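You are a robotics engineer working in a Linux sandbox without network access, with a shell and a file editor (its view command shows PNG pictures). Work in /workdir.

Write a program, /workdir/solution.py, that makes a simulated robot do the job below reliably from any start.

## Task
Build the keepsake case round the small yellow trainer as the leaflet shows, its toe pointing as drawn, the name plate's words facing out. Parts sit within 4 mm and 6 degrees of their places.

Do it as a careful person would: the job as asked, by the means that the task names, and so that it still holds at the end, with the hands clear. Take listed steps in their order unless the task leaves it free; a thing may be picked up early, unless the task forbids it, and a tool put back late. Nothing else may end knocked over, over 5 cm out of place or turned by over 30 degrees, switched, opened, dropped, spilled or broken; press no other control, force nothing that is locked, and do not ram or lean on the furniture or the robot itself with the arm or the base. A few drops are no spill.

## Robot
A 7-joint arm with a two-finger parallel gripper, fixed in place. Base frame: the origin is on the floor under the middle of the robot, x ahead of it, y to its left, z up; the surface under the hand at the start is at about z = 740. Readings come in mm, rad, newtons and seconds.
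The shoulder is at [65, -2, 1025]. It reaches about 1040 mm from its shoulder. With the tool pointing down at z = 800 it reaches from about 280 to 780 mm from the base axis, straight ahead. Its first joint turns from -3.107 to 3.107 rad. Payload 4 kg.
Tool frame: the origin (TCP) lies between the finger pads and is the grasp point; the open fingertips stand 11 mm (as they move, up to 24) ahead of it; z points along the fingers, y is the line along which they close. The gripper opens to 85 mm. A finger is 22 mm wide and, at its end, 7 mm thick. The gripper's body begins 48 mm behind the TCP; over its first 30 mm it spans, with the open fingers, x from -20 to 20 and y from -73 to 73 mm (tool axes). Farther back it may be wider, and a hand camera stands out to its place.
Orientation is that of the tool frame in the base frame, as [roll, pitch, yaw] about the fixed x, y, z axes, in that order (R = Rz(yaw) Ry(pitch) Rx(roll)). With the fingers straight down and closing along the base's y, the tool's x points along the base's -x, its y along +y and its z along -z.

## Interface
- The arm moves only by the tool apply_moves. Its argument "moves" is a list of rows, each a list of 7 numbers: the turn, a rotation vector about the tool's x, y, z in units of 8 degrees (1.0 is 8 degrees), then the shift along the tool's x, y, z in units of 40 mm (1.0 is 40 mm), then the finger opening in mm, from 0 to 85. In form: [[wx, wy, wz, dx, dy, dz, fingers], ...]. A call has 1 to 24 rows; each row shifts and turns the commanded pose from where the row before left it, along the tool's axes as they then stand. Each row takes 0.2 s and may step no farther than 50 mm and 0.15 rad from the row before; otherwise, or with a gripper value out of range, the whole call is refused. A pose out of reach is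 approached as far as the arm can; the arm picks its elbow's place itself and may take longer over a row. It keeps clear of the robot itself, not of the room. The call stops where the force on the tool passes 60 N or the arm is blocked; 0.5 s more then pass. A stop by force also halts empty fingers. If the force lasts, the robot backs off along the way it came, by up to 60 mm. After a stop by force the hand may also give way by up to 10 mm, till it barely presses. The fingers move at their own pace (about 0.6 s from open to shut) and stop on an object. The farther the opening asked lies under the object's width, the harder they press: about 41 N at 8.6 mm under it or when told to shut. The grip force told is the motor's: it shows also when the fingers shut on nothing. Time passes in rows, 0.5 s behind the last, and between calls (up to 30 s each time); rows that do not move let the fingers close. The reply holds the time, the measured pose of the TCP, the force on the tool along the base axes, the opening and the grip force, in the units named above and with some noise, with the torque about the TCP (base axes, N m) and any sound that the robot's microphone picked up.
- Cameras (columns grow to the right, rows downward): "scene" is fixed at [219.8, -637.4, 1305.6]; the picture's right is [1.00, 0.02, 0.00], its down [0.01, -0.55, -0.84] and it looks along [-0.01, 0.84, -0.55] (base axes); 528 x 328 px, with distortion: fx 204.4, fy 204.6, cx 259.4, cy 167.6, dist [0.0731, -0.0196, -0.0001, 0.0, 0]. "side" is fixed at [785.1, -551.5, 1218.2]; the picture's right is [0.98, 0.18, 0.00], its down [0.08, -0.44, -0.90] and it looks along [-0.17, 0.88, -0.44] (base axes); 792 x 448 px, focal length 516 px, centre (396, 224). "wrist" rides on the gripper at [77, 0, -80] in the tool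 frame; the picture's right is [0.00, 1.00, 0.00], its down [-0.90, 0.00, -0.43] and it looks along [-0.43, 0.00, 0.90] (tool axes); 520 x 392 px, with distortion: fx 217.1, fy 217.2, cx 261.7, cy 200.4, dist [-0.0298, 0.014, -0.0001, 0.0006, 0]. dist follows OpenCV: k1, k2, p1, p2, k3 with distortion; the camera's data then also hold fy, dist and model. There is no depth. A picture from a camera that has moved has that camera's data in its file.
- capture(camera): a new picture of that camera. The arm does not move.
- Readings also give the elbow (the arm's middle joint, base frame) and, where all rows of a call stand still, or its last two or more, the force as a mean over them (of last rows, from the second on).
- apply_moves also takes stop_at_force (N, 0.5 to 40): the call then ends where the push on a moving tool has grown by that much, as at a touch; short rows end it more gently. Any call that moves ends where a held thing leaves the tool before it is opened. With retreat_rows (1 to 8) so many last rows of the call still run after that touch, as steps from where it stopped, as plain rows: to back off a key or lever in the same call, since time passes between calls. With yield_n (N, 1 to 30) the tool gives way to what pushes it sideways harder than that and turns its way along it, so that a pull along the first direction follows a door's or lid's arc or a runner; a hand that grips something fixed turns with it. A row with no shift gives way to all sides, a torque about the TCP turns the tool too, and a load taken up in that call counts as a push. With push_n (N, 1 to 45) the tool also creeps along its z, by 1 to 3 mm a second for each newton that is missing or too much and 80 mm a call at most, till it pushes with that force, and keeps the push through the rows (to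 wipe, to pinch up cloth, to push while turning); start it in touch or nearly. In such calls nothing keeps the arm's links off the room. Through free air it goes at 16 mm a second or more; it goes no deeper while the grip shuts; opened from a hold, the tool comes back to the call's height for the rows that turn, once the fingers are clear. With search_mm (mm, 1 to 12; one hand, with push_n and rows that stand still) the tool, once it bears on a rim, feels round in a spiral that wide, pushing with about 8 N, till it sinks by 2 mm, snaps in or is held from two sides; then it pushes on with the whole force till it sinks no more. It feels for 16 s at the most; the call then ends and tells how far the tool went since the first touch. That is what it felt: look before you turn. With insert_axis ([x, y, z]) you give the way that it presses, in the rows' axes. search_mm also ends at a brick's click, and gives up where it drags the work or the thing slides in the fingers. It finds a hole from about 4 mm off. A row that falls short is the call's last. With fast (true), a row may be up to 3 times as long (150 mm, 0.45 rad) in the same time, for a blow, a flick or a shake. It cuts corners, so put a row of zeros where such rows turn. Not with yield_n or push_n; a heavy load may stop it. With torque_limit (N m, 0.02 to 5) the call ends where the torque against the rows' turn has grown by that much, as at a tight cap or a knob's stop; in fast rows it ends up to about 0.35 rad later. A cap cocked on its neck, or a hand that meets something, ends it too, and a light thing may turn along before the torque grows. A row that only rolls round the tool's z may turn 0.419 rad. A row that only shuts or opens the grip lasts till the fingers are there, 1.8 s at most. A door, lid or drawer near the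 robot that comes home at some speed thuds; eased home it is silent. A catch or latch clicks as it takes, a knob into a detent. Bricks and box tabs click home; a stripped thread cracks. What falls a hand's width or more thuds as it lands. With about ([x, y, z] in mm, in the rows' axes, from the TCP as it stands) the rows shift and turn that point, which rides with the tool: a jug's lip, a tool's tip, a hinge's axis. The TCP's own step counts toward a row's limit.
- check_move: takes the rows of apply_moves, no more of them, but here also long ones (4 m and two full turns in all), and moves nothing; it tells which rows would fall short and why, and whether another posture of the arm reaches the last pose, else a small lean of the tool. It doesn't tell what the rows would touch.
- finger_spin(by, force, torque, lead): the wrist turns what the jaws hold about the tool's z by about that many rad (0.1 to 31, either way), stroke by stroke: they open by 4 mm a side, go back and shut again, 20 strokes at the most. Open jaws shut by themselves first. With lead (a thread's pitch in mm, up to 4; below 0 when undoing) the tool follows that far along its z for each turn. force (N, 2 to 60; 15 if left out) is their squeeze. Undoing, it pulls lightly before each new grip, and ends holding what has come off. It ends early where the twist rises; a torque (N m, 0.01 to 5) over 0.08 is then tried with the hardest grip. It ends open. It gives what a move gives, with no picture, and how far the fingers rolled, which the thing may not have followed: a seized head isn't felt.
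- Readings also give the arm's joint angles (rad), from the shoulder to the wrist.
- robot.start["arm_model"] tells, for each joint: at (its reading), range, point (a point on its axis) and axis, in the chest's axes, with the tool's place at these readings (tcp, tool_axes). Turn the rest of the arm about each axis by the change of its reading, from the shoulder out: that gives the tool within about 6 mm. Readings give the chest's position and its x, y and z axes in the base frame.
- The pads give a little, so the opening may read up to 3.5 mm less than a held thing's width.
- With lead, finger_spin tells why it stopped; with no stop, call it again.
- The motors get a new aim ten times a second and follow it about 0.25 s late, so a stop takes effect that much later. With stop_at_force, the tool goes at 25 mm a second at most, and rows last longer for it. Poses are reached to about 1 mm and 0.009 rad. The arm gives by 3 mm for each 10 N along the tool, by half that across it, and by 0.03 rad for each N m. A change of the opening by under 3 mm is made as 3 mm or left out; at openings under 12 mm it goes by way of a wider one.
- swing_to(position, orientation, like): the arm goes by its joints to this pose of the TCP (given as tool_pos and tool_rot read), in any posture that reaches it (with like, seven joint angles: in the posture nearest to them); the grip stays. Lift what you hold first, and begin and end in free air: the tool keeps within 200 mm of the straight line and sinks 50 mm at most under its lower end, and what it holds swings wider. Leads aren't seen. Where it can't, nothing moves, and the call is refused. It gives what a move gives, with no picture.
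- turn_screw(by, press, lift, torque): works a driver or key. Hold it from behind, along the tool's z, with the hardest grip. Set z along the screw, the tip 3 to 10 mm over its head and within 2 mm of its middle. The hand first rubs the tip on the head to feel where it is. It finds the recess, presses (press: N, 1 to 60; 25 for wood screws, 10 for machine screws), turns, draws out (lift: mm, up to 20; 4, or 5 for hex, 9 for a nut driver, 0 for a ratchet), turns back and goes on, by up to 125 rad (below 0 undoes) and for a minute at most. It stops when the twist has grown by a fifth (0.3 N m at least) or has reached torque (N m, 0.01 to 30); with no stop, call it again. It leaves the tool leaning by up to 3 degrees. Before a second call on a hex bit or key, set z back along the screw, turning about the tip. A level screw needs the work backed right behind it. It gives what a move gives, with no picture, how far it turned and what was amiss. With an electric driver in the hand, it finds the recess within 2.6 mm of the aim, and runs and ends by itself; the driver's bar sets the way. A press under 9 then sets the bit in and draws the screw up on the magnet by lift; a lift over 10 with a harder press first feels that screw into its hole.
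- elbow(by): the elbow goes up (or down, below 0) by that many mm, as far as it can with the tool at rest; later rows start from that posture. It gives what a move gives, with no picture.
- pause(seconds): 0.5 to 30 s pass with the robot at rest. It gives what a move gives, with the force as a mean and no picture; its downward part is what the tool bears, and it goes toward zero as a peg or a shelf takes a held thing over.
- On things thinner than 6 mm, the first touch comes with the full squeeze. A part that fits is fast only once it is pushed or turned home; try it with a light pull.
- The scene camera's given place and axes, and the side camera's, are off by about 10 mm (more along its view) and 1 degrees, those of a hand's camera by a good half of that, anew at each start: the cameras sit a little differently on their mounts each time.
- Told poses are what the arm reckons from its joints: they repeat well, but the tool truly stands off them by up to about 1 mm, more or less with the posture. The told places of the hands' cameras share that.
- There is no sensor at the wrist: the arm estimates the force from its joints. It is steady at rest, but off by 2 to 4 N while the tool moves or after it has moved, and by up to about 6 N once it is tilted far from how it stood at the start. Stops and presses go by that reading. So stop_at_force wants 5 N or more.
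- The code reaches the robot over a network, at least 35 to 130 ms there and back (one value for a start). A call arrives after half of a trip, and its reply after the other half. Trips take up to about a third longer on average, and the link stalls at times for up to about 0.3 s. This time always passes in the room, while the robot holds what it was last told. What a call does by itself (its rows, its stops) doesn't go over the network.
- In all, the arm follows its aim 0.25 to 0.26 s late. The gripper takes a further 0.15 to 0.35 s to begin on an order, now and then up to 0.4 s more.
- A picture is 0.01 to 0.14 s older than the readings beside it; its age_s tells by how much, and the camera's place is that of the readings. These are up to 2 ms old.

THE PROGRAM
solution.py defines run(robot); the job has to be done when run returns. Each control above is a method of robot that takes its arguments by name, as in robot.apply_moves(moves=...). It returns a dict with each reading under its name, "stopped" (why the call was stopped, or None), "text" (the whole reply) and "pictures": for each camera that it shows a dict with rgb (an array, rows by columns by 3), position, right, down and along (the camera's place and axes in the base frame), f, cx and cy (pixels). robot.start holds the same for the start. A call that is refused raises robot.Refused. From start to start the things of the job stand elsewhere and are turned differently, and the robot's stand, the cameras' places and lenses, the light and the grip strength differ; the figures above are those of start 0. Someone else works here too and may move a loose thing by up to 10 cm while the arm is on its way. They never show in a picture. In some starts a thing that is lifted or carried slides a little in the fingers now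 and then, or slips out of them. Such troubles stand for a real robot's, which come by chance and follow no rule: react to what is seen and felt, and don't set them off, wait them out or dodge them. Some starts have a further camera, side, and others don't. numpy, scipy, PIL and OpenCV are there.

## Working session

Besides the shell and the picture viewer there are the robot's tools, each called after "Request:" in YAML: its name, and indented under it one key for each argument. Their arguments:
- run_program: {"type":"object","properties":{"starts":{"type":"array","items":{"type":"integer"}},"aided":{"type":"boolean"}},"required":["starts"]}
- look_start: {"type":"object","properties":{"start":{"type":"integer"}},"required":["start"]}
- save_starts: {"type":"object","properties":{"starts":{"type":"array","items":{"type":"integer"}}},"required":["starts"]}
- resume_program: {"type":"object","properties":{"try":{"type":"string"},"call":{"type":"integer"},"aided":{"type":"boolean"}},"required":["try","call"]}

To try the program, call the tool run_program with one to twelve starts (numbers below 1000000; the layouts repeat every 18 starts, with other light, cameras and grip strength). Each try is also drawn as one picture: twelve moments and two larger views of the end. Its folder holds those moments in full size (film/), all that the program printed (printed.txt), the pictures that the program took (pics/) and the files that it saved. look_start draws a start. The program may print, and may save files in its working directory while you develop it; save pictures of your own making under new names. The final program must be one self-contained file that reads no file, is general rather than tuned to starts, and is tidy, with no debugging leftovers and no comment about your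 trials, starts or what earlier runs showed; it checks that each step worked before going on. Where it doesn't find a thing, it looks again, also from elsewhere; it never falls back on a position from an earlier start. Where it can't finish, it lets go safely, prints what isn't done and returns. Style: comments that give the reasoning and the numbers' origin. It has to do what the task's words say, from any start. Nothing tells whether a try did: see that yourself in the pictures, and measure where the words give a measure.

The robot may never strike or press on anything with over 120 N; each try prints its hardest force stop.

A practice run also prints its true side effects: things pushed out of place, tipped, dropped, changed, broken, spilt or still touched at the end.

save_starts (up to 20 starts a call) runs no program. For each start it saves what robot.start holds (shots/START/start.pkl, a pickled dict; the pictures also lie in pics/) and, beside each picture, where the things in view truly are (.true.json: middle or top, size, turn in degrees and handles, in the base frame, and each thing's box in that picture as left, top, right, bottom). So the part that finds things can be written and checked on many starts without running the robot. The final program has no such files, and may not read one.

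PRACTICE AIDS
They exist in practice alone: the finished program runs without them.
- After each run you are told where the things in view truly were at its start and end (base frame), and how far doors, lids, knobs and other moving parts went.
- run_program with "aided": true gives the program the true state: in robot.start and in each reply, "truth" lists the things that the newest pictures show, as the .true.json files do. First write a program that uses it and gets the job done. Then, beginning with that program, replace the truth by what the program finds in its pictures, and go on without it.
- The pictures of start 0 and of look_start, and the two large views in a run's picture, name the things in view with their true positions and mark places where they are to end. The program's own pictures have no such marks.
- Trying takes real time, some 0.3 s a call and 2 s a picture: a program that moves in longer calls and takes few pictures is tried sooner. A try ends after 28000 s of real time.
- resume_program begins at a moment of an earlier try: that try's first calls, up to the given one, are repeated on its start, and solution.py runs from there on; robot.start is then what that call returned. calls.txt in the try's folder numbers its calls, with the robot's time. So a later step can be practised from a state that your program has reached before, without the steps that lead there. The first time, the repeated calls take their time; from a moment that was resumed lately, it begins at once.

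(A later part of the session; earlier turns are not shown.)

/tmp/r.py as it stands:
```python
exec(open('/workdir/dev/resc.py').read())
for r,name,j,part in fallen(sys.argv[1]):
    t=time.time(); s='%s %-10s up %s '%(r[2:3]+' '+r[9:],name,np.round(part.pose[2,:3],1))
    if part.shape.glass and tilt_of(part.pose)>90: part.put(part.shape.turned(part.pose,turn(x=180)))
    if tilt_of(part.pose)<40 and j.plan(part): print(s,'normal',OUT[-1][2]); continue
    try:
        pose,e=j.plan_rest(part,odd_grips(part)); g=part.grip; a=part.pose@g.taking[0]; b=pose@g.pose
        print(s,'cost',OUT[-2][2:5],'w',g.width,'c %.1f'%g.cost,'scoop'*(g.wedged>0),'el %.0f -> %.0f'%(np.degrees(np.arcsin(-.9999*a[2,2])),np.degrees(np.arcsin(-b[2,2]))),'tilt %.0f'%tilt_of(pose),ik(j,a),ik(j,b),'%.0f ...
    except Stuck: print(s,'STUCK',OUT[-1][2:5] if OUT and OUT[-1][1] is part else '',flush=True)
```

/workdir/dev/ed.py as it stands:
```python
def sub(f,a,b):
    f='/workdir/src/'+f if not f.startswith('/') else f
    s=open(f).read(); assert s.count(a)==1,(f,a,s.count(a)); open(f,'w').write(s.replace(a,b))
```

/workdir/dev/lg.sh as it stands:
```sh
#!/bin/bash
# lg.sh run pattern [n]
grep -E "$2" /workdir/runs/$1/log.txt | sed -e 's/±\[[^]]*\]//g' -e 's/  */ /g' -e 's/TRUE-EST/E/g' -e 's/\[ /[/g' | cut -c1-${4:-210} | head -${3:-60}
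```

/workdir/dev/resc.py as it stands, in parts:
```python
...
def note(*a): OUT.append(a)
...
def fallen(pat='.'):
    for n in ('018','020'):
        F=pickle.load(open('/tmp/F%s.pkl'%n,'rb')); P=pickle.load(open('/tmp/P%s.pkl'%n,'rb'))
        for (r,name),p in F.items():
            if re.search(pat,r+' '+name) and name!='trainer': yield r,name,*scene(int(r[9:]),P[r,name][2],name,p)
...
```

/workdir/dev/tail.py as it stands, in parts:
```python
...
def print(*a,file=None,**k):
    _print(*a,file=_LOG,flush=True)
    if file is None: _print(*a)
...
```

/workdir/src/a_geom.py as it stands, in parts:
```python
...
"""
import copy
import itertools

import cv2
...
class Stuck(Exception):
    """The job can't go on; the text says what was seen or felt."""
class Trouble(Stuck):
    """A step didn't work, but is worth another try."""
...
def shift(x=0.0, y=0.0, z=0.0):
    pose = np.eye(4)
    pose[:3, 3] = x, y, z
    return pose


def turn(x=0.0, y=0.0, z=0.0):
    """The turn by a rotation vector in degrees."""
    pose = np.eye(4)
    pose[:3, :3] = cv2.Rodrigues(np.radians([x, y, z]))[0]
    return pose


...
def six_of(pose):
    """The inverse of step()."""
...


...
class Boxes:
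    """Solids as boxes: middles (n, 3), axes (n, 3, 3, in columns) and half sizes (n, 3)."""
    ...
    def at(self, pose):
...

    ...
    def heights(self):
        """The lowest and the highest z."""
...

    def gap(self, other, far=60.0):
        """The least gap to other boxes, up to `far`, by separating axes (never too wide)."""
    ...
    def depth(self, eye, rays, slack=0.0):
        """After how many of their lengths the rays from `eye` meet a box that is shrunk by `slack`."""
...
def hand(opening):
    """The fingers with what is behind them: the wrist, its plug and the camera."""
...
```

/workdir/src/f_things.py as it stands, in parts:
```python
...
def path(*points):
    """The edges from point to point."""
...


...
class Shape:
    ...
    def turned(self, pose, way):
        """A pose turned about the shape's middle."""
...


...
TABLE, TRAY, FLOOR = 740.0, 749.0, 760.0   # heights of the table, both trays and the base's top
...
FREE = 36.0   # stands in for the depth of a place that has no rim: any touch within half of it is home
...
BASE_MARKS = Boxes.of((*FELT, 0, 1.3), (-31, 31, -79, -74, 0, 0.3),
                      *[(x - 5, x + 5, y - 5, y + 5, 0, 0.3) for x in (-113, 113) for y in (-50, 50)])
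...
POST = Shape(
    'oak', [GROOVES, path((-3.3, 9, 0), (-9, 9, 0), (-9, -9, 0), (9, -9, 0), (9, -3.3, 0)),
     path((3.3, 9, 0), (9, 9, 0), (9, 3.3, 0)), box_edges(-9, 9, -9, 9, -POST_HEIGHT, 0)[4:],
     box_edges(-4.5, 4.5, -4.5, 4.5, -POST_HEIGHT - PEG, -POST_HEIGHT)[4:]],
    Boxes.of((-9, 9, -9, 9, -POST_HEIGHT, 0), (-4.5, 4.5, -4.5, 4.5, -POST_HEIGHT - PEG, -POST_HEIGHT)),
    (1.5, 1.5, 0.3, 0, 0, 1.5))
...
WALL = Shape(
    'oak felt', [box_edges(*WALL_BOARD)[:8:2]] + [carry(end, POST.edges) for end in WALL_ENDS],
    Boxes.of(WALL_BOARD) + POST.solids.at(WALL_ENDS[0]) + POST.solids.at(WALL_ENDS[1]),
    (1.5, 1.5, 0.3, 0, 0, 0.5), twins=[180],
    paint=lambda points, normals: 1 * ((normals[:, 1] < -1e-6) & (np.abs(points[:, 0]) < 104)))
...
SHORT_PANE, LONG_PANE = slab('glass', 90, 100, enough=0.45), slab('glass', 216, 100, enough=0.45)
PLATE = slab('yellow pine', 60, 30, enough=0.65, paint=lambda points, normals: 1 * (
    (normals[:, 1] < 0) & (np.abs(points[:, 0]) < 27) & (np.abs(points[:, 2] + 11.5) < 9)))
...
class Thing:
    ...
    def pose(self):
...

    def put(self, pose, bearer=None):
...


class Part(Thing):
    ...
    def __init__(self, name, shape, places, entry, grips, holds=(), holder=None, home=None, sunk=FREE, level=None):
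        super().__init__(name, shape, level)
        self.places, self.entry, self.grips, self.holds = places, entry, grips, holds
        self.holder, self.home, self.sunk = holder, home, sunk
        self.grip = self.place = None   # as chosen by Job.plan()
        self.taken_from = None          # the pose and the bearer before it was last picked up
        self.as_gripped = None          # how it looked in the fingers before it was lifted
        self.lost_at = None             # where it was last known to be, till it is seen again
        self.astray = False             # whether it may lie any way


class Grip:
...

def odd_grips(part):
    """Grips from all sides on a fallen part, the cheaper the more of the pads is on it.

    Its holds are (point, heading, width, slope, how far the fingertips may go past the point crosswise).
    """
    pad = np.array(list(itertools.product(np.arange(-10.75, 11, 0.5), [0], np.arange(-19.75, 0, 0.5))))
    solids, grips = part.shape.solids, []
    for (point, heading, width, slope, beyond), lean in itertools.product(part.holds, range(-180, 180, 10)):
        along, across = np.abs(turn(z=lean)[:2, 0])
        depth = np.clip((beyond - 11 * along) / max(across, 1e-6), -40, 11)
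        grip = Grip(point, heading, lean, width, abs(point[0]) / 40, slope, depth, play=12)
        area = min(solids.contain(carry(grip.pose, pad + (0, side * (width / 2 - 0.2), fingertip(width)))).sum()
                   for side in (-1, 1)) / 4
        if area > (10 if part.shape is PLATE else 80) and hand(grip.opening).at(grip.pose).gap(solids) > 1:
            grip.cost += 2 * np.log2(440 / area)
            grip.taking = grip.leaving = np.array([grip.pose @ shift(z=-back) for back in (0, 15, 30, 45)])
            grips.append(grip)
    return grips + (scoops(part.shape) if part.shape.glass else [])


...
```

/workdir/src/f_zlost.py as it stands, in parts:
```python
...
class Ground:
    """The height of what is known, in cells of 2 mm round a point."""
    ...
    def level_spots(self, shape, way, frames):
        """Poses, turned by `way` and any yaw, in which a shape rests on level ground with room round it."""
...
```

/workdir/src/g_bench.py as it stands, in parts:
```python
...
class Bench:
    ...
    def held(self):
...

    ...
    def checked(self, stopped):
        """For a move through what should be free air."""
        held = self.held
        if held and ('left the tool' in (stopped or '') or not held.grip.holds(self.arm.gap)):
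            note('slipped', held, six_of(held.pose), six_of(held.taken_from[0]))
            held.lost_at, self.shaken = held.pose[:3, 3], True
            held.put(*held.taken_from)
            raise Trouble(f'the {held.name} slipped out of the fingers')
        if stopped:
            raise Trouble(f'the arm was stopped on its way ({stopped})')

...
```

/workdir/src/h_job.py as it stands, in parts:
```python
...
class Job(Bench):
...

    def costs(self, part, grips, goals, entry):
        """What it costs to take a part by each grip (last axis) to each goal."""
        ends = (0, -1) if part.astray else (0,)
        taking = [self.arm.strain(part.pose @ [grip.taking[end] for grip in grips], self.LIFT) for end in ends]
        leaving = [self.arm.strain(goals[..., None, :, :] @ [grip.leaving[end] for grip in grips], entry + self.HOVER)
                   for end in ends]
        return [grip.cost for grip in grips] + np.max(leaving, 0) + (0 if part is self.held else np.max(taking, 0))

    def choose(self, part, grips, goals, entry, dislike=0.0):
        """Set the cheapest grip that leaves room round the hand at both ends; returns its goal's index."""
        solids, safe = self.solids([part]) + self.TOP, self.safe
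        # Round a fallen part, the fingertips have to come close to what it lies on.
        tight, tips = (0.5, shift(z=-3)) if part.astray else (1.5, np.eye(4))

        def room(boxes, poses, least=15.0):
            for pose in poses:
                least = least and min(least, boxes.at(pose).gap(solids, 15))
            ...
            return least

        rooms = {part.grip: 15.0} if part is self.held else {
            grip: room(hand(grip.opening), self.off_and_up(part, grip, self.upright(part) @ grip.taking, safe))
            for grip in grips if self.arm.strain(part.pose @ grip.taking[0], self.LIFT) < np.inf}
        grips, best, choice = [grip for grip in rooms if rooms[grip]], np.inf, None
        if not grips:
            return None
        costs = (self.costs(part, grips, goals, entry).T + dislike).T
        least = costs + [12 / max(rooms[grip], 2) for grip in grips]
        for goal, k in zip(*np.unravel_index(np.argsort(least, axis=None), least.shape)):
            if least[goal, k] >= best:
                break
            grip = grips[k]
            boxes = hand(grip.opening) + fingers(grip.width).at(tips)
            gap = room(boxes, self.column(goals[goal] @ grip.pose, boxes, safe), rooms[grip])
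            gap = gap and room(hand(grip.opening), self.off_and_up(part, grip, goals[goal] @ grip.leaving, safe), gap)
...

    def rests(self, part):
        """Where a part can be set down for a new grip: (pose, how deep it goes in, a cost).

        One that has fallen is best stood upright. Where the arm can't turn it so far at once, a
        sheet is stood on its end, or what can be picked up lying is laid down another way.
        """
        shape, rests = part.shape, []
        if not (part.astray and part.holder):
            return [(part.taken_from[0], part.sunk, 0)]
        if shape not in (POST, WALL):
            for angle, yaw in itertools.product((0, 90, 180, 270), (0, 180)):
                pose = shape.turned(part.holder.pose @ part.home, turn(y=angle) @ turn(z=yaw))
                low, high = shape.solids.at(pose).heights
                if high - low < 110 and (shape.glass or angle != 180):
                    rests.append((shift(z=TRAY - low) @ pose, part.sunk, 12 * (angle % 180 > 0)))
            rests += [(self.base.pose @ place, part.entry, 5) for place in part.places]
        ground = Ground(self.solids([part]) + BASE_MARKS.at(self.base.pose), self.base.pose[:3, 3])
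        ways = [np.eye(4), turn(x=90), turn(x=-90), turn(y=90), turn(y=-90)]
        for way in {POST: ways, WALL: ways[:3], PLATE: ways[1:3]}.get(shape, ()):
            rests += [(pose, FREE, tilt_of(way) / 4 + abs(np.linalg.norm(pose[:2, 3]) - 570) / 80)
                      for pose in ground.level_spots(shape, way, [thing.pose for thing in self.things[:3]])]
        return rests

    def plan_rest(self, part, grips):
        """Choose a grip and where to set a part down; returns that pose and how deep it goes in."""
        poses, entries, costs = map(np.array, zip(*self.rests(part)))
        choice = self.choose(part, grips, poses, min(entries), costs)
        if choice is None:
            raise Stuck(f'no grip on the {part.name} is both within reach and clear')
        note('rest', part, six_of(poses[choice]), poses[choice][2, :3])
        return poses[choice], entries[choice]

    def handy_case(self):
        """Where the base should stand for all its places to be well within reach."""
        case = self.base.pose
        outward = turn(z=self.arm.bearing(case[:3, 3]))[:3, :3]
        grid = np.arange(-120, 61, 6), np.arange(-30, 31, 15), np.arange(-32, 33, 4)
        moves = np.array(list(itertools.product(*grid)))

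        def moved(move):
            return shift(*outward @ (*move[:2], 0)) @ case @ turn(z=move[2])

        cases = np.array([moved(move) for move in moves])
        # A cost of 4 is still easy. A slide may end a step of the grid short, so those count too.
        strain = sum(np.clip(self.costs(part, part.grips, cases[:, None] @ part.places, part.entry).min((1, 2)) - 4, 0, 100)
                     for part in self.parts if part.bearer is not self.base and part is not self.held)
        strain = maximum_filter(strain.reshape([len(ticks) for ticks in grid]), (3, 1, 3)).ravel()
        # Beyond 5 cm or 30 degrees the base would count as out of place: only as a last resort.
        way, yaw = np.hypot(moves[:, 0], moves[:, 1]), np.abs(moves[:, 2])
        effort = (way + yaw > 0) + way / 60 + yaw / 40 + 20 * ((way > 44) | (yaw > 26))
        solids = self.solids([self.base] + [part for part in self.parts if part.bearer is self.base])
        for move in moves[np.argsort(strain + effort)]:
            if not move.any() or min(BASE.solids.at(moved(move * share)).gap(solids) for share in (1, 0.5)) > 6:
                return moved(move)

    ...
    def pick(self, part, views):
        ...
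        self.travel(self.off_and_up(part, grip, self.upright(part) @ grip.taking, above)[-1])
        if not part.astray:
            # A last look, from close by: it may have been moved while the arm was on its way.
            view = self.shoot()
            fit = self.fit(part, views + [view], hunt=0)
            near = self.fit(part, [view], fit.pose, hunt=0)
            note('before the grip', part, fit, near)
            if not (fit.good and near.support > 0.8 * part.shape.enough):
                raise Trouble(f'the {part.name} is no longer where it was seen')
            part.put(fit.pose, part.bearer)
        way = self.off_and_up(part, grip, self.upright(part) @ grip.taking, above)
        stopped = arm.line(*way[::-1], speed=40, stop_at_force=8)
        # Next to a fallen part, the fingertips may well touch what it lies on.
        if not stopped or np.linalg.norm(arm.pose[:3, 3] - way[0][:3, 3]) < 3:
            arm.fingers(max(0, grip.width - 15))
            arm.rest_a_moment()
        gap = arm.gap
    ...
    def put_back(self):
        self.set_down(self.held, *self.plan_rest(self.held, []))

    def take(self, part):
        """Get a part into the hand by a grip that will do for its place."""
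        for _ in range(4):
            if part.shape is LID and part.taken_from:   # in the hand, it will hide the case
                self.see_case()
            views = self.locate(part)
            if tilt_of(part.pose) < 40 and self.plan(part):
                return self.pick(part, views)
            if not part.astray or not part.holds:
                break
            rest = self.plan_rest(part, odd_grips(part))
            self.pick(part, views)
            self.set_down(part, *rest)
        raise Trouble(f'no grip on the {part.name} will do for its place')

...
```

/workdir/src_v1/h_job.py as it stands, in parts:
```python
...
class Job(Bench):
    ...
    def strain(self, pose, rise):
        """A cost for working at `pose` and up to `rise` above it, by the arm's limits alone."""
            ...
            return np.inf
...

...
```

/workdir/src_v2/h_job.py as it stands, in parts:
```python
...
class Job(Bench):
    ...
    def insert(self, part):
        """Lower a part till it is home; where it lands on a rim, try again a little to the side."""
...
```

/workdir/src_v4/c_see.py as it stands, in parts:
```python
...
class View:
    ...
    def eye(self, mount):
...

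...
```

```bash
cd /workdir && bash dev/lg.sh 021_start5 'left post|TRUTH' 22 170 | cut -c1-200 | sed -n 4,22p; echo; bash dev/lg.sh 021_start13 'sought|rest:|gripped|felt|TRUTH NEW case' 14 200; echo;  bash dev/lg.sh 021_start10 'sought|rest:|grooves|slipped|\[apply|\[swing' 30 190
```

```text
 175.6 v16 plan: left post 1.4 23 1 [0. 0. -9.58 180. 0. 0. ]
 185.2 v17 before the grip: left post {sup 0.87/0.79 n239 d [0. 0.2 0.3 0. 0. 0.6] E[0.5 -0.1 -1.0 yaw -0.5 tilt 0]} {sup 0.94/0.94 n141 d [0.1 0.1 0.1 0. 0. -0.2] E[0.3 
 191.7 v18 gripped: left post 18.1 [-0.22 0. -0.84 -0. 0.23 0. ] {sup 0.93/0.93 n110 d [0.2 -0. -0.4 -0.2 -0.1 -0. ] E[0.3 -0.3 -0.5 yaw -0.5 tilt 0]} believed E[0.5 -0.4
 193.8 v18 plan: left post 1.2 1 1 [0. 0. -9.58 180. 0. 0. ]
DROP left post 0.04
 197.9 v18 slipped: left post [607.07 205.84 1016.82 0.08 -0.13 -14.61] [607.7 188.38 867.52 0. 0. -41.49]
Trouble with the left post: the left post slipped out of the fingers.
 TRUTH NEW grooved post [609.0, 197.0, 822.0] -23.0 0 was [652.0, 148.0, 809.0] -42.0
 204.1 v19 twins: left post [0.57]
 204.1 v19 located: left post {sup 0.57/0.57 n92 d [0.1 -0.3 0. 0. 0. 1. ] E[-1.7 10.6 12.4 yaw 16.9 tilt 0]}
 204.1 v19 plan: left post 1.4 23 1 [0. 0. -9.58 180. 0. 0. ]
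 213.4 v20 before the grip: left post {sup 0.45/0.45 n258 d [-0.3 -0.1 0.1 0. 0. -1. ] E[-1.6 10.7 12.3 yaw 18.0 tilt 0]} {sup 0.38/0.33 n168 d [-0.6 0.2 -0. 0. 0. -1. ] 
Trouble with the left post: the left post is no longer where it was seen.
 220.9 v21 twins: left post [0.63]
 220.9 v21 located: left post {sup 0.63/0.42 n164 d [0.6 0.2 0.1 0. 0. 4.1] E[-0.2 6.9 12.4 yaw 12.5 tilt 0]}
 220.9 v21 plan: left post 1.4 22 1 [0. 0. -9.58 180. 0. 0. ]
 230.4 v22 before the grip: left post {sup 0.50/0.36 n311 d [0.2 -0.3 0.1 0. 0. 2.3] E[-0.1 7.2 12.3 yaw 10.2 tilt 0]} {sup 0.36/0.25 n144 d [0.2 -0. -0. 0. 0. -0.3] E[-0
Trouble with the left post: the left post is no longer where it was seen.
 237.7 v23 twins: left post [0.64]

 102.9 v10 gripped: back wall 4.1 [0.05 0. 0.39 0. -0.14 0. ] {sup 0.76/0.76 n134 d [-1.2 0.1 -0.6 -0.2 1.7 0.1] E[-0.6 0.3 -1.1 yaw 0.2 tilt 0]} believed E[-0.9 0.1 -0.8 yaw 0.1 tilt 0]
 TRUTH NEW case back wall [528.0, 507.0, 758.0] -44.0 98 was [231.0, 684.0, 809.0] 36.0
 193.9 v19 sought: back wall {sup 0.81/0.66 n3306 d [-0. 0. -0.3 0.2 -0.1 -0. ] E[-0.6 0.1 -0.6 yaw 0.1 tilt 98]} 0.82 [-0.01 -0.99 -0.15]
 193.9 v19 rest: back wall [599.45 561.71 749. -83.45 39.85 -39.85] [0. -1. 0.]
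 230.1 v20 gripped: back wall 18.1 [-0.52 0. 0.83 -0. -0.16 0. ] {sup 0.92/0.92 n162 d [0.3 0. -2.2 -0.4 1.3 -0. ] E[-0.6 1.3 -1.0 yaw 0.1 tilt 98]} believed E[-0.4 -0.0 -0.6 yaw 0.1 tilt 98]
 250.6 v20 felt: back wall [0 0] 0.6 [-1.2 -0.5 4.5]
 TRUTH NEW case back wall [553.0, 526.0, 749.0] -51.0 90 was [528.0, 507.0, 758.0] -44.0
 326.2 v28 sought: back wall {sup 0.84/0.70 n3335 d [-0. -0. -0. 0. 0. -0.] E[-0.7 0.3 -1.6 yaw 0.3 tilt 90]} 0.89 [-0. -1. -0.01]
 326.2 v28 rest: back wall [599.23 561.34 749. -83.43 39.91 -39.91] [0. -1. 0.]
 363.9 v29 gripped: back wall 18.1 [-0.65 0. 1.13 -0. -0.03 0. ] {sup 0.85/0.85 n160 d [0.4 0.1 -2.5 -0.5 1.2 0.1] E[-0.8 1.7 -1.7 yaw 0.2 tilt 90]} believed E[-0.5 0.2 -1.1 yaw 0.1 tilt 90]
 383.0 v29 felt: back wall [0 0] 1.3 [-0.3 -2.4 4.4]
 456.9 v37 sought: back wall {sup 0.85/0.68 n3339 d [-0. 0. -0.3 0.1 0. -0. ] E[-0.2 0.5 -1.5 yaw 0.4 tilt 90]} 0.89 [-0. -1. -0.01]
 456.9 v37 rest: back wall [599.11 561.01 749. -83.44 39.9 -39.9 ] [0. -1. 0.]
 495.2 v38 gripped: back wall 18.1 [-0.67 0. 0.93 0. 0.09 0. ] {sup 0.90/0.90 n162 d [0.7 0.2 -2.5 -0.4 1.4 0. ] E[-1.7 1.8 -1.7 yaw 0.3 tilt 90]} believed E[-1.4 0.0 -0.8 yaw 0.2 tilt 90]

 107.5 v10 slipped: back wall [267.23 555.5 1012.84 0.03 0.01 46.5 ] [267.67 555.68 867.94 0. 0. 46.28]
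Trouble with the back wall: the back wall slipped out of the fingers.
 206.7 v19 sought: back wall {sup 0.90/0.85 n2552 d [0. -0. -0. -0. -0. 0.] E[-0.1 0.1 -1.0 yaw -0.1 tilt 9]} 0.81 [0.05 0.15 0.99]
 [apply_moves] 270.1 stopped=stopped in row 5: the force on the tool changed by as much as was asked; the commanded pose now lies on the row's line, as far along as the tool got sound=None F
 310.6 v25 slipped: left post [591.57 132.5 1012.79 0.09 -0.03 -41.52] [591.86 132.52 868.09 0. 0. -41.27]
Trouble with the left post: the left post slipped out of the fingers.
 515.6 v54 sought: left post {sup 0.84/0.82 n1198 d [0. 0. 0.1 0. -0. -0.3] E[0.4 -0.4 -0.3 yaw -15.8 tilt 90]} 1.25 [-1. -0.01 0. ]
 515.6 v54 grooves: [0.5 0.5 -0.01 0.5 ]
 515.6 v54 rest: left post [254.41 518.72 863.85 0. 0. -13.63] [0. 0. 1.]
 [apply_moves] 548.5 stopped=stopped in row 7: the held thing left the tool; the commanded pose is now the measured one sound=None F=[0.1, 0.8, -0.7] gap=2.4
 548.5 v55 slipped: left post [478.97 67.98 860.91 111.41 28.96 -111.83] [479.39 68.12 758.42 111.4 28.9 -111.8 ]
Trouble with the left post: the left post slipped out of the fingers.
 629.4 v63 sought: left post {sup 0.91/0.91 n1238 d [-0. -0.1 -0. 0. 0. 0.2] E[-0.7 0.2 -0.3 yaw -0.2 tilt 99]} 1.14 [-0.04 -0.99 -0.16]
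 629.4 v63 grooves: [0.5 0.5 0.5 -0.01]
 629.4 v63 rest: left post [538.22 184.67 855. 0. 0. -22.18] [0. 0. 1.]
 795.5 v72 sought: left post {sup 0.95/0.91 n1375 d [0. -0. 0. -0. -0. 0.] E[-0.3 0.4 -1.0 yaw -0.9 tilt 0]} 0.60 [0. -0. 1.]
 795.5 v72 grooves: [1.46 1.47 -0. -0.01]
 [apply_moves] 850.3 stopped=stopped in row 6: the force on the tool changed by as much as was asked; the commanded pose now lies on the row's line, as far along as the tool got sound=None F
 [apply_moves] 856.5 stopped=stopped in row 9: the force on the tool changed by as much as was asked; the commanded pose now lies on the row's line, as far along as the tool got sound=None F
 899.6 v78 slipped: right post [394.24 296.99 1016.64 0.03 -0.28 -68.57] [636.06 91.36 867.44 0. 0. -39.98]
Trouble with the right post: the right post slipped out of the fingers.
1034.1 v97 sought: right post {sup 0.87/0.78 n1331 d [-0. 0.1 0. 0. -0. -0.8] E[-1.0 0.3 -0.2 yaw 1.4 tilt 97]} 0.63 [0.99 -0.03 -0.12]
1034.1 v97 grooves: [1.59 0.5 0.5 0.5 ]
1034.1 v97 rest: right post [478.2 295.18 876.44 -0. -0. -178.91] [0. 0. 1.]
1200.5 v106 sought: right post {sup 0.88/0.80 n1355 d [-0. -0. 0. -0. 0. 0.] E[-0.4 -0.1 -1.2 yaw 0.2 tilt 0]} 0.65 [-0. -0. 1.]
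1200.5 v106 grooves: [1.44 1.33 -0.03 -0. ]
```

```bash
cd /workdir && cat > /tmp/e5.py <<'E'
import sys; sys.path.insert(0,'/workdir/dev')
from ed import sub
F='/workdir/src/f_things.py'; H='/workdir/src/h_job.py'
sub('a_geom.py','import copy\n','import copy\nimport functools\n')
sub(F,'def odd_grips(part):','@functools.cache\ndef odd_grips(part):')
sub(F,"        self.astray = False             # whether it may lie any way\n","        self.astray = False             # whether it may lie any way\n        self.missed = False             # whether a last look has failed to show it\n")
sub('g_bench.py',"            held.put(*held.taken_from)\n","            # A pane often drops back into its slot, where it shows best to a look at that very place.\n            held.astray |= not held.shape.glass\n            held.put(*held.taken_from)\n")
sub(H,"                raise Trouble(f'the {part.name} is no longer where it was seen')","                part.astray, part.missed = part.missed, True\n                raise Trouble(f'the {part.name} is no longer where it was seen')")
s=open(H).read()
a=s.index('    def costs(self'); b=s.index('    def choose(self')
s=s[:a]+'''    def strain(self, part, poses, ways, rise):
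        """How awkward each of the grips' ways (last axis) is for the arm with a part at each of `poses`."""
        return np.max([self.arm.strain(poses[..., None, :, :] @ [way[end] for way in ways], rise)
                       for end in ((0, -1) if part.astray else (0,))], axis=0)

    def costs(self, part, grips, goals, entry, start=None):
        """What it costs to bring a part to each goal by each grip (last axis), taking it at `start`."""
        return ([grip.cost for grip in grips] + self.strain(part, goals, [grip.leaving for grip in grips], entry + self.HOVER)
                + (0 if start is None else self.strain(part, start, [grip.taking for grip in grips], self.LIFT)))

'''+s[b:]
s=s.replace("(self.costs(part, grips, goals, entry).T + dislike).T","(self.costs(part, grips, goals, entry, None if part is self.held else part.pose).T + dislike).T")
s=s.replace("cases[:, None] @ part.places, part.entry).min","cases[:, None] @ part.places, part.entry, part.pose).min")
a=s.index('    def rests(self'); b=s.index('    def handy_case')
s=s[:a]+'''    def rests(self, part):
        """Where a fallen part can be set down: groups of (poses, how deep it goes in), the upright first.

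        A post or the wall stands on its pegs on level ground, a sheet in its holder or its place. A
        sheet can also stand on its end in the holder, and all but a pane can be picked up lying.
        """
        shape, home = part.shape, part.holder.pose @ part.home
        frames, solids = [thing.pose for thing in (self.base, self.rack, self.board)], self.solids([part])

        def level(way, marks=Boxes()):
            return Ground(solids + marks, self.base.pose[:3, 3]).level_spots(shape, way, frames), FREE

        def held_in(*angles):
            poses = [shape.turned(home, turn(y=angle) @ turn(z=yaw)) for angle in angles for yaw in (0, 180)]
            return shift(z=TRAY - shape.solids.at(poses[0]).heights[0]) @ poses, part.sunk

        if shape in (POST, WALL):
            ways = [turn(x=90), turn(x=-90)] + [turn(y=90), turn(y=-90)] * (shape is POST)
            return [level(np.eye(4), BASE_MARKS.at(self.base.pose))] + [level(way) for way in ways]
        return ([held_in(0, 180 * shape.glass), (self.base.pose @ part.places, part.entry)]
                + [held_in(90), held_in(-90)] * (shape is not LONG_PANE)
                + [level(turn(x=angle)) for angle in (90, -90) if shape is PLATE])

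    def plan_rest(self, part):
        """Choose a grip and where to set a part down for a new one; returns that pose and its depth."""
        groups = self.rests(part) if part.astray and part.holder else [(part.taken_from[0][None], part.sunk)]
        upright, dislikes = groups[0][0], []
        for poses, _ in groups:
            dislike = np.abs(np.linalg.norm(poses[:, :2, 3], axis=1) - 570) / 80 + 3 * len(dislikes[:1])
            if len(poses) and len(upright) and abs(poses[0, 2, 2]) < 0.5:
                # The arm can't always turn it upright at once; then the grip after this one has to.
                ground = part.shape.solids.at(poses[0]).heights[0]
                grips = [grip for grip in odd_grips(part) if hand(grip.opening).at(poses[0] @ grip.taking[0]).heights[0] > ground]
                finish = self.costs(part, grips, upright[::1 + len(upright) // 200], FREE).min(0)
                dislike += 10 + (finish + self.strain(part, poses, [grip.taking for grip in grips], self.LIFT)).min(1)
                dislike += 30 * (np.abs(poses - part.pose)[:, :3] < (0.5, 0.5, 0.5, 40)).all((1, 2))
            dislikes.append(dislike)
        poses = np.concatenate([poses for poses, _ in groups])
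        entries = [entry for poses, entry in groups for _ in poses]
        choice = self.choose(part, odd_grips(part), poses, min(entries), np.concatenate(dislikes))
        if choice is None:
            raise Stuck(f'no grip on the {part.name} is both within reach and clear')
        note('rest', part, six_of(poses[choice]), poses[choice][2, :3])
        return poses[choice], entries[choice]

'''+s[b:]
s=s.replace("self.plan_rest(self.held, [])","self.plan_rest(self.held)").replace("self.plan_rest(part, odd_grips(part))","self.plan_rest(part)")
open(H,'w').write(s)
E
python3 /tmp/e5.py; sed -i 's/j.plan_rest(part,odd_grips(part))/j.plan_rest(part)/' /tmp/r.py; python3 /tmp/r.py '13 back|20 right post|plate' 2>&1 | tail; cat > /tmp/d.py <<'E'
exec(open('/workdir/dev/resc.py').read())
for r,name,j,part in fallen(sys.argv[1]):
    things=[(t.name,t.shape.solids.at(t.pose)) for t in j.things if t is not part]+[('table',j.TOP)]
    res=[]
    for g in odd_grips(part):
        t=part.pose@g.taking
        if t[0][2,2]>-.2: continue
        h=hand(g.opening); st=j.strain(part,part.pose,[g.taking],28)[0]
        gaps=[(min(h.at(p).gap(s,15) for p in t),n) for n,s in things]; gp,n=min(gaps)
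        tipgap=min(Boxes(h.middle[[1,4]],h.axes[[1,4]],h.half[[1,4]]).at(t[0]).gap(s,15) for n,s in things)
        res.append((round(gp,1),n,round(tipgap,1),round(float(st),1),round(g.cost,1),int(np.degrees(np.arcsin(-.9999*t[0][2,2])))))
    res.sort(reverse=True); print(r[9:],name,*[tuple(map(str,x)) for x in res[:2]],'| reach',*[tuple(map(str,x)) for x in res if x[3]<99][:2])
E
python3 /tmp/d.py '020_start(1|10|11|20|6) (left|right|long) pane' | tr -d "'"
```

```text
8 10 name plate up [ 0.   1.  -0.1]  cost (32.2, 18, 1573) w 60 c 7.1  el 84 -> 80 tilt 90 [1.4 0.1 0.9 1.3] [1.4 0.2 1.  0.7] 5s
8 11 name plate up [-0. -1.  0.]  STUCK 
8 13 back wall  up [-0.  -1.  -0.1]  cost (62.5, 1, 212) w 18 c 7.0  el 88 -> 80 tilt 90 [ 0.6 -0.   1.3  0.1] [ 0.9 -0.   1.   0. ] 2s
8 20 right post up [1. 0. 0.]  cost (18.9, 38, 3008) w 18 c 1.9  el 80 -> 80 tilt 90 [ 0.7  0.1  1.1 -0.4] [ 1.6 -0.2  0.6  0.9] 12s
8 20 name plate up [-0.  -0.5  0.8]  cost (16.3, 4, 1025) w 60 c 9.9  el 82 -> 50 tilt 0 [ 1.3 -0.2  0.9  1. ] [ 1.9  1.5 -0.6 -0.7] 2s
8 6 name plate up [0.2 1.  0.2]  cost (11.9, 35, 1261) w 60 c 8.7  el 77 -> 20 tilt 0 [ 1.8 -0.3  0.5 -1.3] [ 2.   1.3 -1.2 -0. ] 2s
0 1 name plate up [-0.  -1.  -0.1]  cost (31.9, 16, 1349) w 60 c 6.9  el 87 -> 80 tilt 90 [ 1.9  0.1  0.5 -0.8] [ 1.9  0.   0.3 -0. ] 2s
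0 11 name plate up [ 0.  1. -0.]  cost (16.5, 15, 2501) w 60 c 8.7  el 70 -> 20 tilt 0 [ 2.  -0.6  0.6 -0.7] [ 2.2  1.5 -1.2  0.3] 2s
0 13 name plate up [-0.  1. -0.]  cost (33.3, 8, 2057) w 30 c 8.0  el 80 -> 80 tilt 90 [ 1.6 -0.2  0.8 -0.9] [1.4 0.1 1.  0.6] 2s
0 20 name plate up [-1.  0.  0.]  cost (17.0, 94, 1281) w 3 c 1.1  el 89 -> 90 tilt 90 [ 1.1 -0.   1.1 -0.6] [1.2 0.  1.  2.2] 3s
1 right pane (-13.3, long pane, -4.1, inf, 11.0, 53) (-13.3, long pane, -6.5, inf, 9.6, 53) | reach (-32.5, trainer, -9.7, 2.4, 9.7, 39) (-32.5, trainer, -9.7, 0.1, 9.7, 39)
10 left pane (15, back wall, 15, inf, 9.1, 30) (14.2, leaflet, 14.2, inf, 7.7, 30) | reach (-5.6, long pane, 13.8, 2.8, 9.7, 42) (-5.6, long pane, 11.8, 2.8, 8.3, 42)
10 right pane (-8.7, table, -8.7, 0.3, 11.0, 49) (-8.7, table, -8.7, 0.3, 10.3, 49) | reach (-8.7, table, -8.7, 0.3, 11.0, 49) (-8.7, table, -8.7, 0.3, 10.3, 49)
10 long pane (5.5, base, 5.5, 1.5, 12.4, 45) (5.5, base, 5.5, 0.2, 12.4, 45) | reach (5.5, base, 5.5, 1.5, 12.4, 45) (5.5, base, 5.5, 0.2, 12.4, 45)
11 right pane (3.3, table, 4.6, inf, 11.0, 44) (1.2, table, 2.5, inf, 9.6, 44) | reach (1.2, table, 1.2, 0.0, 11.0, 53) (-1.3, table, -1.3, 0.0, 9.6, 53)
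11 long pane (-3.1, base, -3.1, inf, 2.5, 58) (-3.2, back wall, -3.2, inf, 2.4, 73) | reach (-3.2, back wall, -3.2, 3.0, 2.4, 73) (-3.5, back wall, -3.3, 3.6, 8.6, 57)
20 left pane (15, back wall, 15, 3.4, 10.3, 39) (15, back wall, 15, 3.4, 9.0, 39) | reach (15, back wall, 15, 3.4, 10.3, 39) (15, back wall, 15, 3.4, 9.0, 39)
20 right pane (6.3, leaflet, 6.3, inf, 9.8, 34) (6.3, leaflet, 6.3, inf, 8.6, 25) | reach (-20.3, right post, -14.0, 0.1, 11.0, 33) (-20.3, right post, -14.3, 0.2, 9.7, 23)
20 long pane (-6.5, table, -6.5, inf, 13.1, 51) (-6.5, table, -6.5, inf, 13.1, 51) | reach (-61.1, leaflet, -7.9, 4.1, 9.3, 20) (-61.1, leaflet, -7.9, 3.9, 9.3, 20)
6 left pane (1.2, table, 1.2, 0.2, 10.3, 52) (-1.2, table, -1.2, 0.2, 9.0, 52) | reach (1.2, table, 1.2, 0.2, 10.3, 52) (-1.2, table, -1.2, 0.2, 9.0, 52)
6 right pane (-8.7, table, -8.7, inf, 11.0, 49) (-8.7, table, -8.7, inf, 11.0, 49) | reach (-57.1, leaflet, -9.0, 1.0, 9.7, 34) (-57.1, leaflet, -9.0, 0.2, 9.7, 34)
6 long pane (4.0, table, 4.2, inf, 12.4, 48) (3.4, table, 3.9, inf, 11.2, 33) | reach (-12.9, rack, -11.2, 0.1, 11.7, 40) (-13.5, rack, -10.3, 3.6, 12.4, 40)
```

```bash
cd /workdir && ls && wc -l src/*.py && cat dev/mk.sh dev/mkx.sh && cat src/a_geom.py src/b_arm.py
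```

```text
__pycache__
dev
pics
runs
shots
solution.py
src
src_v1
src_v2
src_v3
src_v4
start0
summary.txt
  165 src/a_geom.py
  162 src/b_arm.py
   70 src/c_see.py
   76 src/d_search.py
  130 src/e_fit.py
  310 src/f_things.py
  247 src/f_zlost.py
  311 src/g_bench.py
  420 src/h_job.py
 1891 total
#!/bin/bash
cd /workdir; cat src/[a-z]_*.py dev/tail.py > solution.py; python3 -m py_compile solution.py && wc -l solution.py
#!/bin/bash
cd /workdir; (cat src/[a-z]_*.py dev/tail.py dev/drop.py dev/exp_rec.py; echo "KINDS=$1"; echo "UP=${2:-0.2}") > solution.py; python3 -m py_compile solution.py && wc -l solution.py
"""Build the keepsake case round the trainer, in the leaflet's order.

Units are mm and degrees; a pose is a 4x4 matrix in the robot's base frame.
"""
import copy
import functools
import itertools

import cv2
import numpy as np
from scipy.ndimage import maximum_filter, minimum_filter
from scipy.spatial.transform import Rotation


class Stuck(Exception):
    """The job can't go on; the text says what was seen or felt."""


class Trouble(Stuck):
    """A step didn't work, but is worth another try."""


# --------------------------------------------------------------------------- poses

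def shift(x=0.0, y=0.0, z=0.0):
    pose = np.eye(4)
    pose[:3, 3] = x, y, z
    return pose


def turn(x=0.0, y=0.0, z=0.0):
    """The turn by a rotation vector in degrees."""
    pose = np.eye(4)
    pose[:3, :3] = cv2.Rodrigues(np.radians([x, y, z]))[0]
    return pose


def step(six):
    """A shift (mm) followed by a turn (degrees)."""
    return shift(*six[:3]) @ turn(*six[3:])


def six_of(pose):
    """The inverse of step()."""
    return np.r_[pose[:3, 3], Rotation.from_matrix(pose[:3, :3]).as_rotvec(degrees=True)]


def inv(pose):
    return np.linalg.inv(pose)


def carry(pose, points):
    return np.asarray(points, float) @ pose[:3, :3].T + pose[:3, 3]


def spread_over(poses, points):
    """The points carried by each of many poses."""
    return points @ poses[:, :3, :3].transpose(0, 2, 1) + poses[:, None, :3, 3]


def yaw_of(pose):
    return np.degrees(np.arctan2(pose[1, 0], pose[0, 0]))


def tilt_of(pose):
    return np.degrees(np.arccos(np.clip(pose[2, 2], -1, 1)))


def wrap(angle):
    return (angle + 180.0) % 360.0 - 180.0


def pointing_down(heading, lean=0.0):
    """The tool with its camera's side (x) towards `heading`.

    A lean above 0 tips the fingers away from that side and lowers the camera.
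    """
    return turn(z=heading) @ turn(x=180) @ turn(y=-lean)


# --------------------------------------------------------------------------- boxes

class Boxes:
    """Solids as boxes: middles (n, 3), axes (n, 3, 3, in columns) and half sizes (n, 3)."""

    def __init__(self, middle=(), axes=(), half=()):
        self.middle = np.reshape(middle, (-1, 3))
        self.axes = np.reshape(axes, (-1, 3, 3))
        self.half = np.reshape(half, (-1, 3))

    @staticmethod
    def of(*spans):
        """Boxes from (x0, x1, y0, y1, z0, z1)."""
        ends = np.array(spans, float).reshape(-1, 3, 2)
        return Boxes(ends.mean(2), [np.eye(3)] * len(ends), np.ptp(ends, axis=2) / 2)

    def at(self, pose):
        return Boxes(carry(pose, self.middle), pose[:3, :3] @ self.axes, self.half)

    def __add__(self, other):
        return Boxes(np.r_[self.middle, other.middle], np.r_[self.axes, other.axes],
                     np.r_[self.half, other.half])

    @property
    def heights(self):
        """The lowest and the highest z."""
        reach = (np.abs(self.axes[:, 2]) * self.half).sum(1)
        return (self.middle[:, 2] - reach).min(), (self.middle[:, 2] + reach).max()

    def gap(self, other, far=60.0):
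        """The least gap to other boxes, up to `far`, by separating axes (never too wide)."""
        apart = other.middle[None] - self.middle[:, None]
        sizes = np.linalg.norm(self.half, axis=1)[:, None] + np.linalg.norm(other.half, axis=1)
        i, j = np.nonzero(np.linalg.norm(apart, axis=2) < sizes + far)
        if not len(i):
            return far
        a, b = self.axes[i].transpose(0, 2, 1), other.axes[j].transpose(0, 2, 1)
        ways = np.concatenate([a, b, np.cross(a[:, :, None], b[:, None]).reshape(-1, 9, 3)], 1)
        length = np.linalg.norm(ways, axis=2)
        gaps = (np.abs(np.einsum('nwk,nk->nw', ways, apart[i, j]))
                - np.einsum('nwa,na->nw', np.abs(ways @ self.axes[i]), self.half[i])
                - np.einsum('nwa,na->nw', np.abs(ways @ other.axes[j]), other.half[j]))
        gaps = np.where(length > 1e-3, gaps / np.maximum(length, 1e-3), -np.inf)
        return min(far, gaps.max(1).min())

    def contain(self, points):
        return (np.abs((points - self.middle[:, None]) @ self.axes) < self.half[:, None]).all(2).any(0)

    def depth(self, eye, rays, slack=0.0):
        """After how many of their lengths the rays from `eye` meet a box that is shrunk by `slack`."""
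        start = np.einsum('bk,bka->ba', eye - self.middle, self.axes)[:, None]
        way = rays @ self.axes
        way = np.where(np.abs(way) < 1e-9, 1e-9, way)
        half = np.maximum(self.half - slack, 0.2)[:, None]
        one, two = (-half - start) / way, (half - start) / way
        enter, leave = np.minimum(one, two).max(2), np.maximum(one, two).min(2)
        return np.where((enter < leave) & (leave > 0), enter, np.inf).min(0, initial=np.inf)

    def hide(self, eye, points, slack=0.7):
        """Which points lie behind a box, seen from `eye`."""
        return self.depth(eye, points - eye, slack) < 1


def fingertip(opening):
    """How far the tips stand ahead of the TCP: 24 mm shut and 11 mm open, along an arc."""
    return 24.0 - 13.0 * (opening / 85.0) ** 2


def fingers(opening):
    """The fingers, their links and the palm in the tool frame, measured in pictures of them."""
    tip, pad = fingertip(opening), opening / 2
    wide = max(62.0, pad + 31)
    spans = [(-20, 20, -wide, wide, -100, -48)]
    for side in (-1, 1):
        spans += [(-11, 11, side * pad, side * (pad + 7.5), tip - 20, tip),
                  (-11, 11, side * pad, side * (pad + 14), tip - 38, tip - 20),
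                  (-20, 20, side * (pad + 3), side * (pad + 31), -62, tip - 38)]
    return Boxes.of(*spans)


def hand(opening):
    """The fingers with what is behind them: the wrist, its plug and the camera."""
    return fingers(opening) + Boxes.of((-42, 42, -42, 42, -350, -95), (-53, -28, -18, 18, -120, -80),
                                       (35, 98, -24, 24, -160, -80))


# --------------------------------------------------------------------------- the arm

class Arm:
    """Moves the tool, and keeps the commanded pose (`aim`) that rows are relative to."""

    # The wrist joint lies 309.5 mm behind the TCP. The arm holds it 265 (folded) to 735 mm
    # (stretched) from the shoulder. The last joint ends at 3.05 rad; beyond 2.45 the arm starts
    # to swing its elbow.
    WRIST, FOLD, STRETCH, ROLL = 309.5, 272.0, 728.0, 2.45
    UPPER_ARM, FOREARM = 420.8, 314.3

    def __init__(self, robot):
        self.robot = robot
        self.reading = robot.start
        self.aim = self.pose
        self.opening = 85.0
        model = robot.start['arm_model']
        chest = np.array(robot.start['chest axes']).T
        self.rest = np.array(model['at'])
        self.points = np.array(model['point']) @ chest.T + robot.start['chest position']
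        self.axes = np.array(model['axis']) @ chest.T
        self.axes /= np.linalg.norm(self.axes, axis=1)[:, None]
        self.rest_pose = self.pose
        self.rest_pose[:3, 3] = chest @ model['tcp'] + robot.start['chest position']
        self.shoulder = np.r_[self.points[0, :2], self.points[1, 2]]

    @property
    def pose(self):
        pose = shift(*self.reading['tool_pos'])
        pose[:3, :3] = Rotation.from_euler('xyz', self.reading['tool_rot']).as_matrix()
        return pose

    @property
    def gap(self):
        return self.reading['finger_gap']

    @property
    def force(self):
        return np.array(self.reading['wrist_force'])

    # ---- reach

    def bearing(self, point):
        return np.degrees(np.arctan2(point[1] - self.shoulder[1], point[0] - self.shoulder[0]))

    def wrist(self, poses):
        """From the shoulder to the wrist joint, for one pose or an array of them."""
        return poses[..., :3, 3] - self.WRIST * poses[..., :3, 2] - self.shoulder

    def spare_reach(self, poses):
        """How far the wrist could still go towards the shoulder or away from it."""
        distance = np.linalg.norm(self.wrist(poses), axis=-1)
        return np.minimum(self.STRETCH - distance, distance - self.FOLD)

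    def roll(self, poses):
        """About where the last joint stands (degrees) with the elbow upright."""
        wrist = self.wrist(poses)
        return wrap(np.degrees(np.arctan2(poses[..., 0, 1], -poses[..., 1, 1])
                               - np.arctan2(wrist[..., 1], wrist[..., 0])))

    def bend(self, poses):
        """The angle between the forearm and the tool with the elbow upright; the joint ends at 117."""
        wrist = self.wrist(poses)
        distance, level = np.linalg.norm(wrist, axis=-1), np.linalg.norm(wrist[..., :2], axis=-1)
        cosine = (distance ** 2 + self.FOREARM ** 2 - self.UPPER_ARM ** 2) / (2 * distance * self.FOREARM)
        slope = np.arctan2(wrist[..., 2], level) - np.arccos(np.clip(cosine, -1, 1))
        outward = (wrist[..., :2] * poses[..., :2, 2]).sum(-1) / level
        return np.degrees(np.arccos(np.clip(np.cos(slope) * outward + np.sin(slope) * poses[..., 2, 2], -1, 1)))

    def strain(self, poses, rise):
        """A cost for working at poses and up to `rise` above them; infinite beyond the limits."""
        spare = np.minimum(self.spare_reach(poses), self.spare_reach(shift(z=rise) @ poses))
        roll = np.abs(self.roll(poses))
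        cost = np.maximum(0, 30 - spare) / 8 + np.maximum(0, roll - 125) / 12 + roll / 300
        # Swinging the elbow relieves the last joint, but not when the arm is nearly straight.
        beyond = (spare < 0) | (roll > 168) | (roll > 155) & (spare < 40)
        return np.where(beyond | (self.bend(shift(z=rise + 100) @ poses) > 112), np.inf, cost)

    def forward(self, joints):
        """The tool's pose at these joint angles, and its Jacobian (in m and rad)."""
        moved, points, axes = np.eye(4), [], []
        for point, axis, angle in zip(self.points, self.axes, joints - self.rest):
            points.append(carry(moved, point))
            axes.append(moved[:3, :3] @ axis)
            moved = moved @ shift(*point) @ turn(*np.degrees(axis * angle)) @ shift(*-point)
        pose = moved @ self.rest_pose
        return pose, np.hstack([np.cross(axes, pose[:3, 3] - np.array(points)) / 1000, axes]).T

    def posture(self, pose):
        """Joint angles for a pose, the elbow swung aside only as far as the last joint needs."""
        roll, free, best = np.radians(self.roll(pose)), [0, 1, 3, 4, 5, 6], None
        joints = np.array([np.radians(self.bearing(self.wrist(pose) + self.shoulder)), 0.7, 0, 1.3, 0, 1.15, roll])
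        for swivel in (0.0, 0.3, 0.6, 0.9):
            joints[2] = -swivel * np.sign(roll)
            for _ in range(40):
                now, jacobian = self.forward(joints)
                miss = np.r_[(pose[:3, 3] - now[:3, 3]) / 1000,
                             cv2.Rodrigues(pose[:3, :3] @ now[:3, :3].T)[0].ravel()]
                if np.abs(miss).max() < 1e-3:
                    break
                jacobian = jacobian[:, free]
                change = jacobian.T @ np.linalg.solve(jacobian @ jacobian.T + 1e-4 * np.eye(6), miss)
                joints[free] += change * min(1.0, 0.3 / np.abs(change).max())
                joints[3] = max(joints[3], 0.1)
                # A wrist that is twisted far round does better bent the other way.
                if abs(joints[4]) > 1.2 and abs(joints[4]) + abs(joints[6]) > 3.6:
                    joints[4:] = joints[4:] * (1, -1, 1) - np.pi * np.sign(joints[4:]) * (1, 0, 1)
            if best is None or np.abs(miss).max() < 5e-3 and abs(joints[6]) < abs(best[6]):
                best = joints.copy()
            if abs(best[6]) < self.ROLL:
                break
        return best

    # ---- moves

    def swing(self, pose, joints, halvings=3):
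        """Go by the joints. A swing that is refused is halved, and an eighth of it is as good as straight."""
        try:
            self.reading = self.robot.swing_to(
                position=pose[:3, 3].tolist(), like=joints.tolist(),
                orientation=Rotation.from_matrix(pose[:3, :3]).as_euler('xyz').tolist())
        except self.robot.Refused:
            note('refused', halvings, joints, self.reading['joint angles'])
            if not halvings:
                return self.line(pose)
            halfway = (joints + self.reading['joint angles']) / 2
            return (self.swing(self.forward(halfway)[0], halfway, halvings - 1)
                    or self.swing(pose, joints, halvings - 1))
        self.aim = self.pose if self.reading['stopped'] else pose
        return self.reading['stopped']

    def line(self, *poses, speed=100.0, **options):
        """Go straight from pose to pose at `speed` mm/s; returns why it was stopped, if it was."""
        rows, aims = [], [self.aim]
        for pose in poses:
            whole = six_of(inv(aims[-1]) @ pose)
            # A row lasts 0.2 s. Turns count as if at an arm of 170 mm, which is 3 mm a degree.
            length = max(np.linalg.norm(whole[:3]), 3 * np.linalg.norm(whole[3:]))
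            count, start = max(1, int(np.ceil(length / (0.2 * speed)))), aims[-1]
            for k in range(1, count + 1):
                aims.append(start @ step(whole * k / count))
                row = six_of(inv(aims[-2]) @ aims[-1])
                rows.append([*(row[3:] / 8).tolist(), *(row[:3] / 40).tolist(), self.opening])
        for first in range(0, len(rows), 24):
            self.reading = self.robot.apply_moves(moves=rows[first:first + 24], **options)
            if self.reading['stopped']:
                # After a stop the robot aims at the point of the way that the tool has come to.
                way = [start @ step(share * six_of(inv(start) @ end))
                       for start, end in zip(aims, aims[1:]) for share in np.arange(0, 1, 0.05)]
                self.aim = min(way, key=lambda aim, at=self.pose: np.linalg.norm(aim[:3, 3] - at[:3, 3]))
                return self.reading['stopped']
        self.aim = aims[-1]
        return None

    def fingers(self, opening):
        self.opening = float(opening)
        self.reading = self.robot.apply_moves(moves=[[0, 0, 0, 0, 0, 0, self.opening]])

    def rest_a_moment(self):
        self.reading = self.robot.pause(seconds=0.5)
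```

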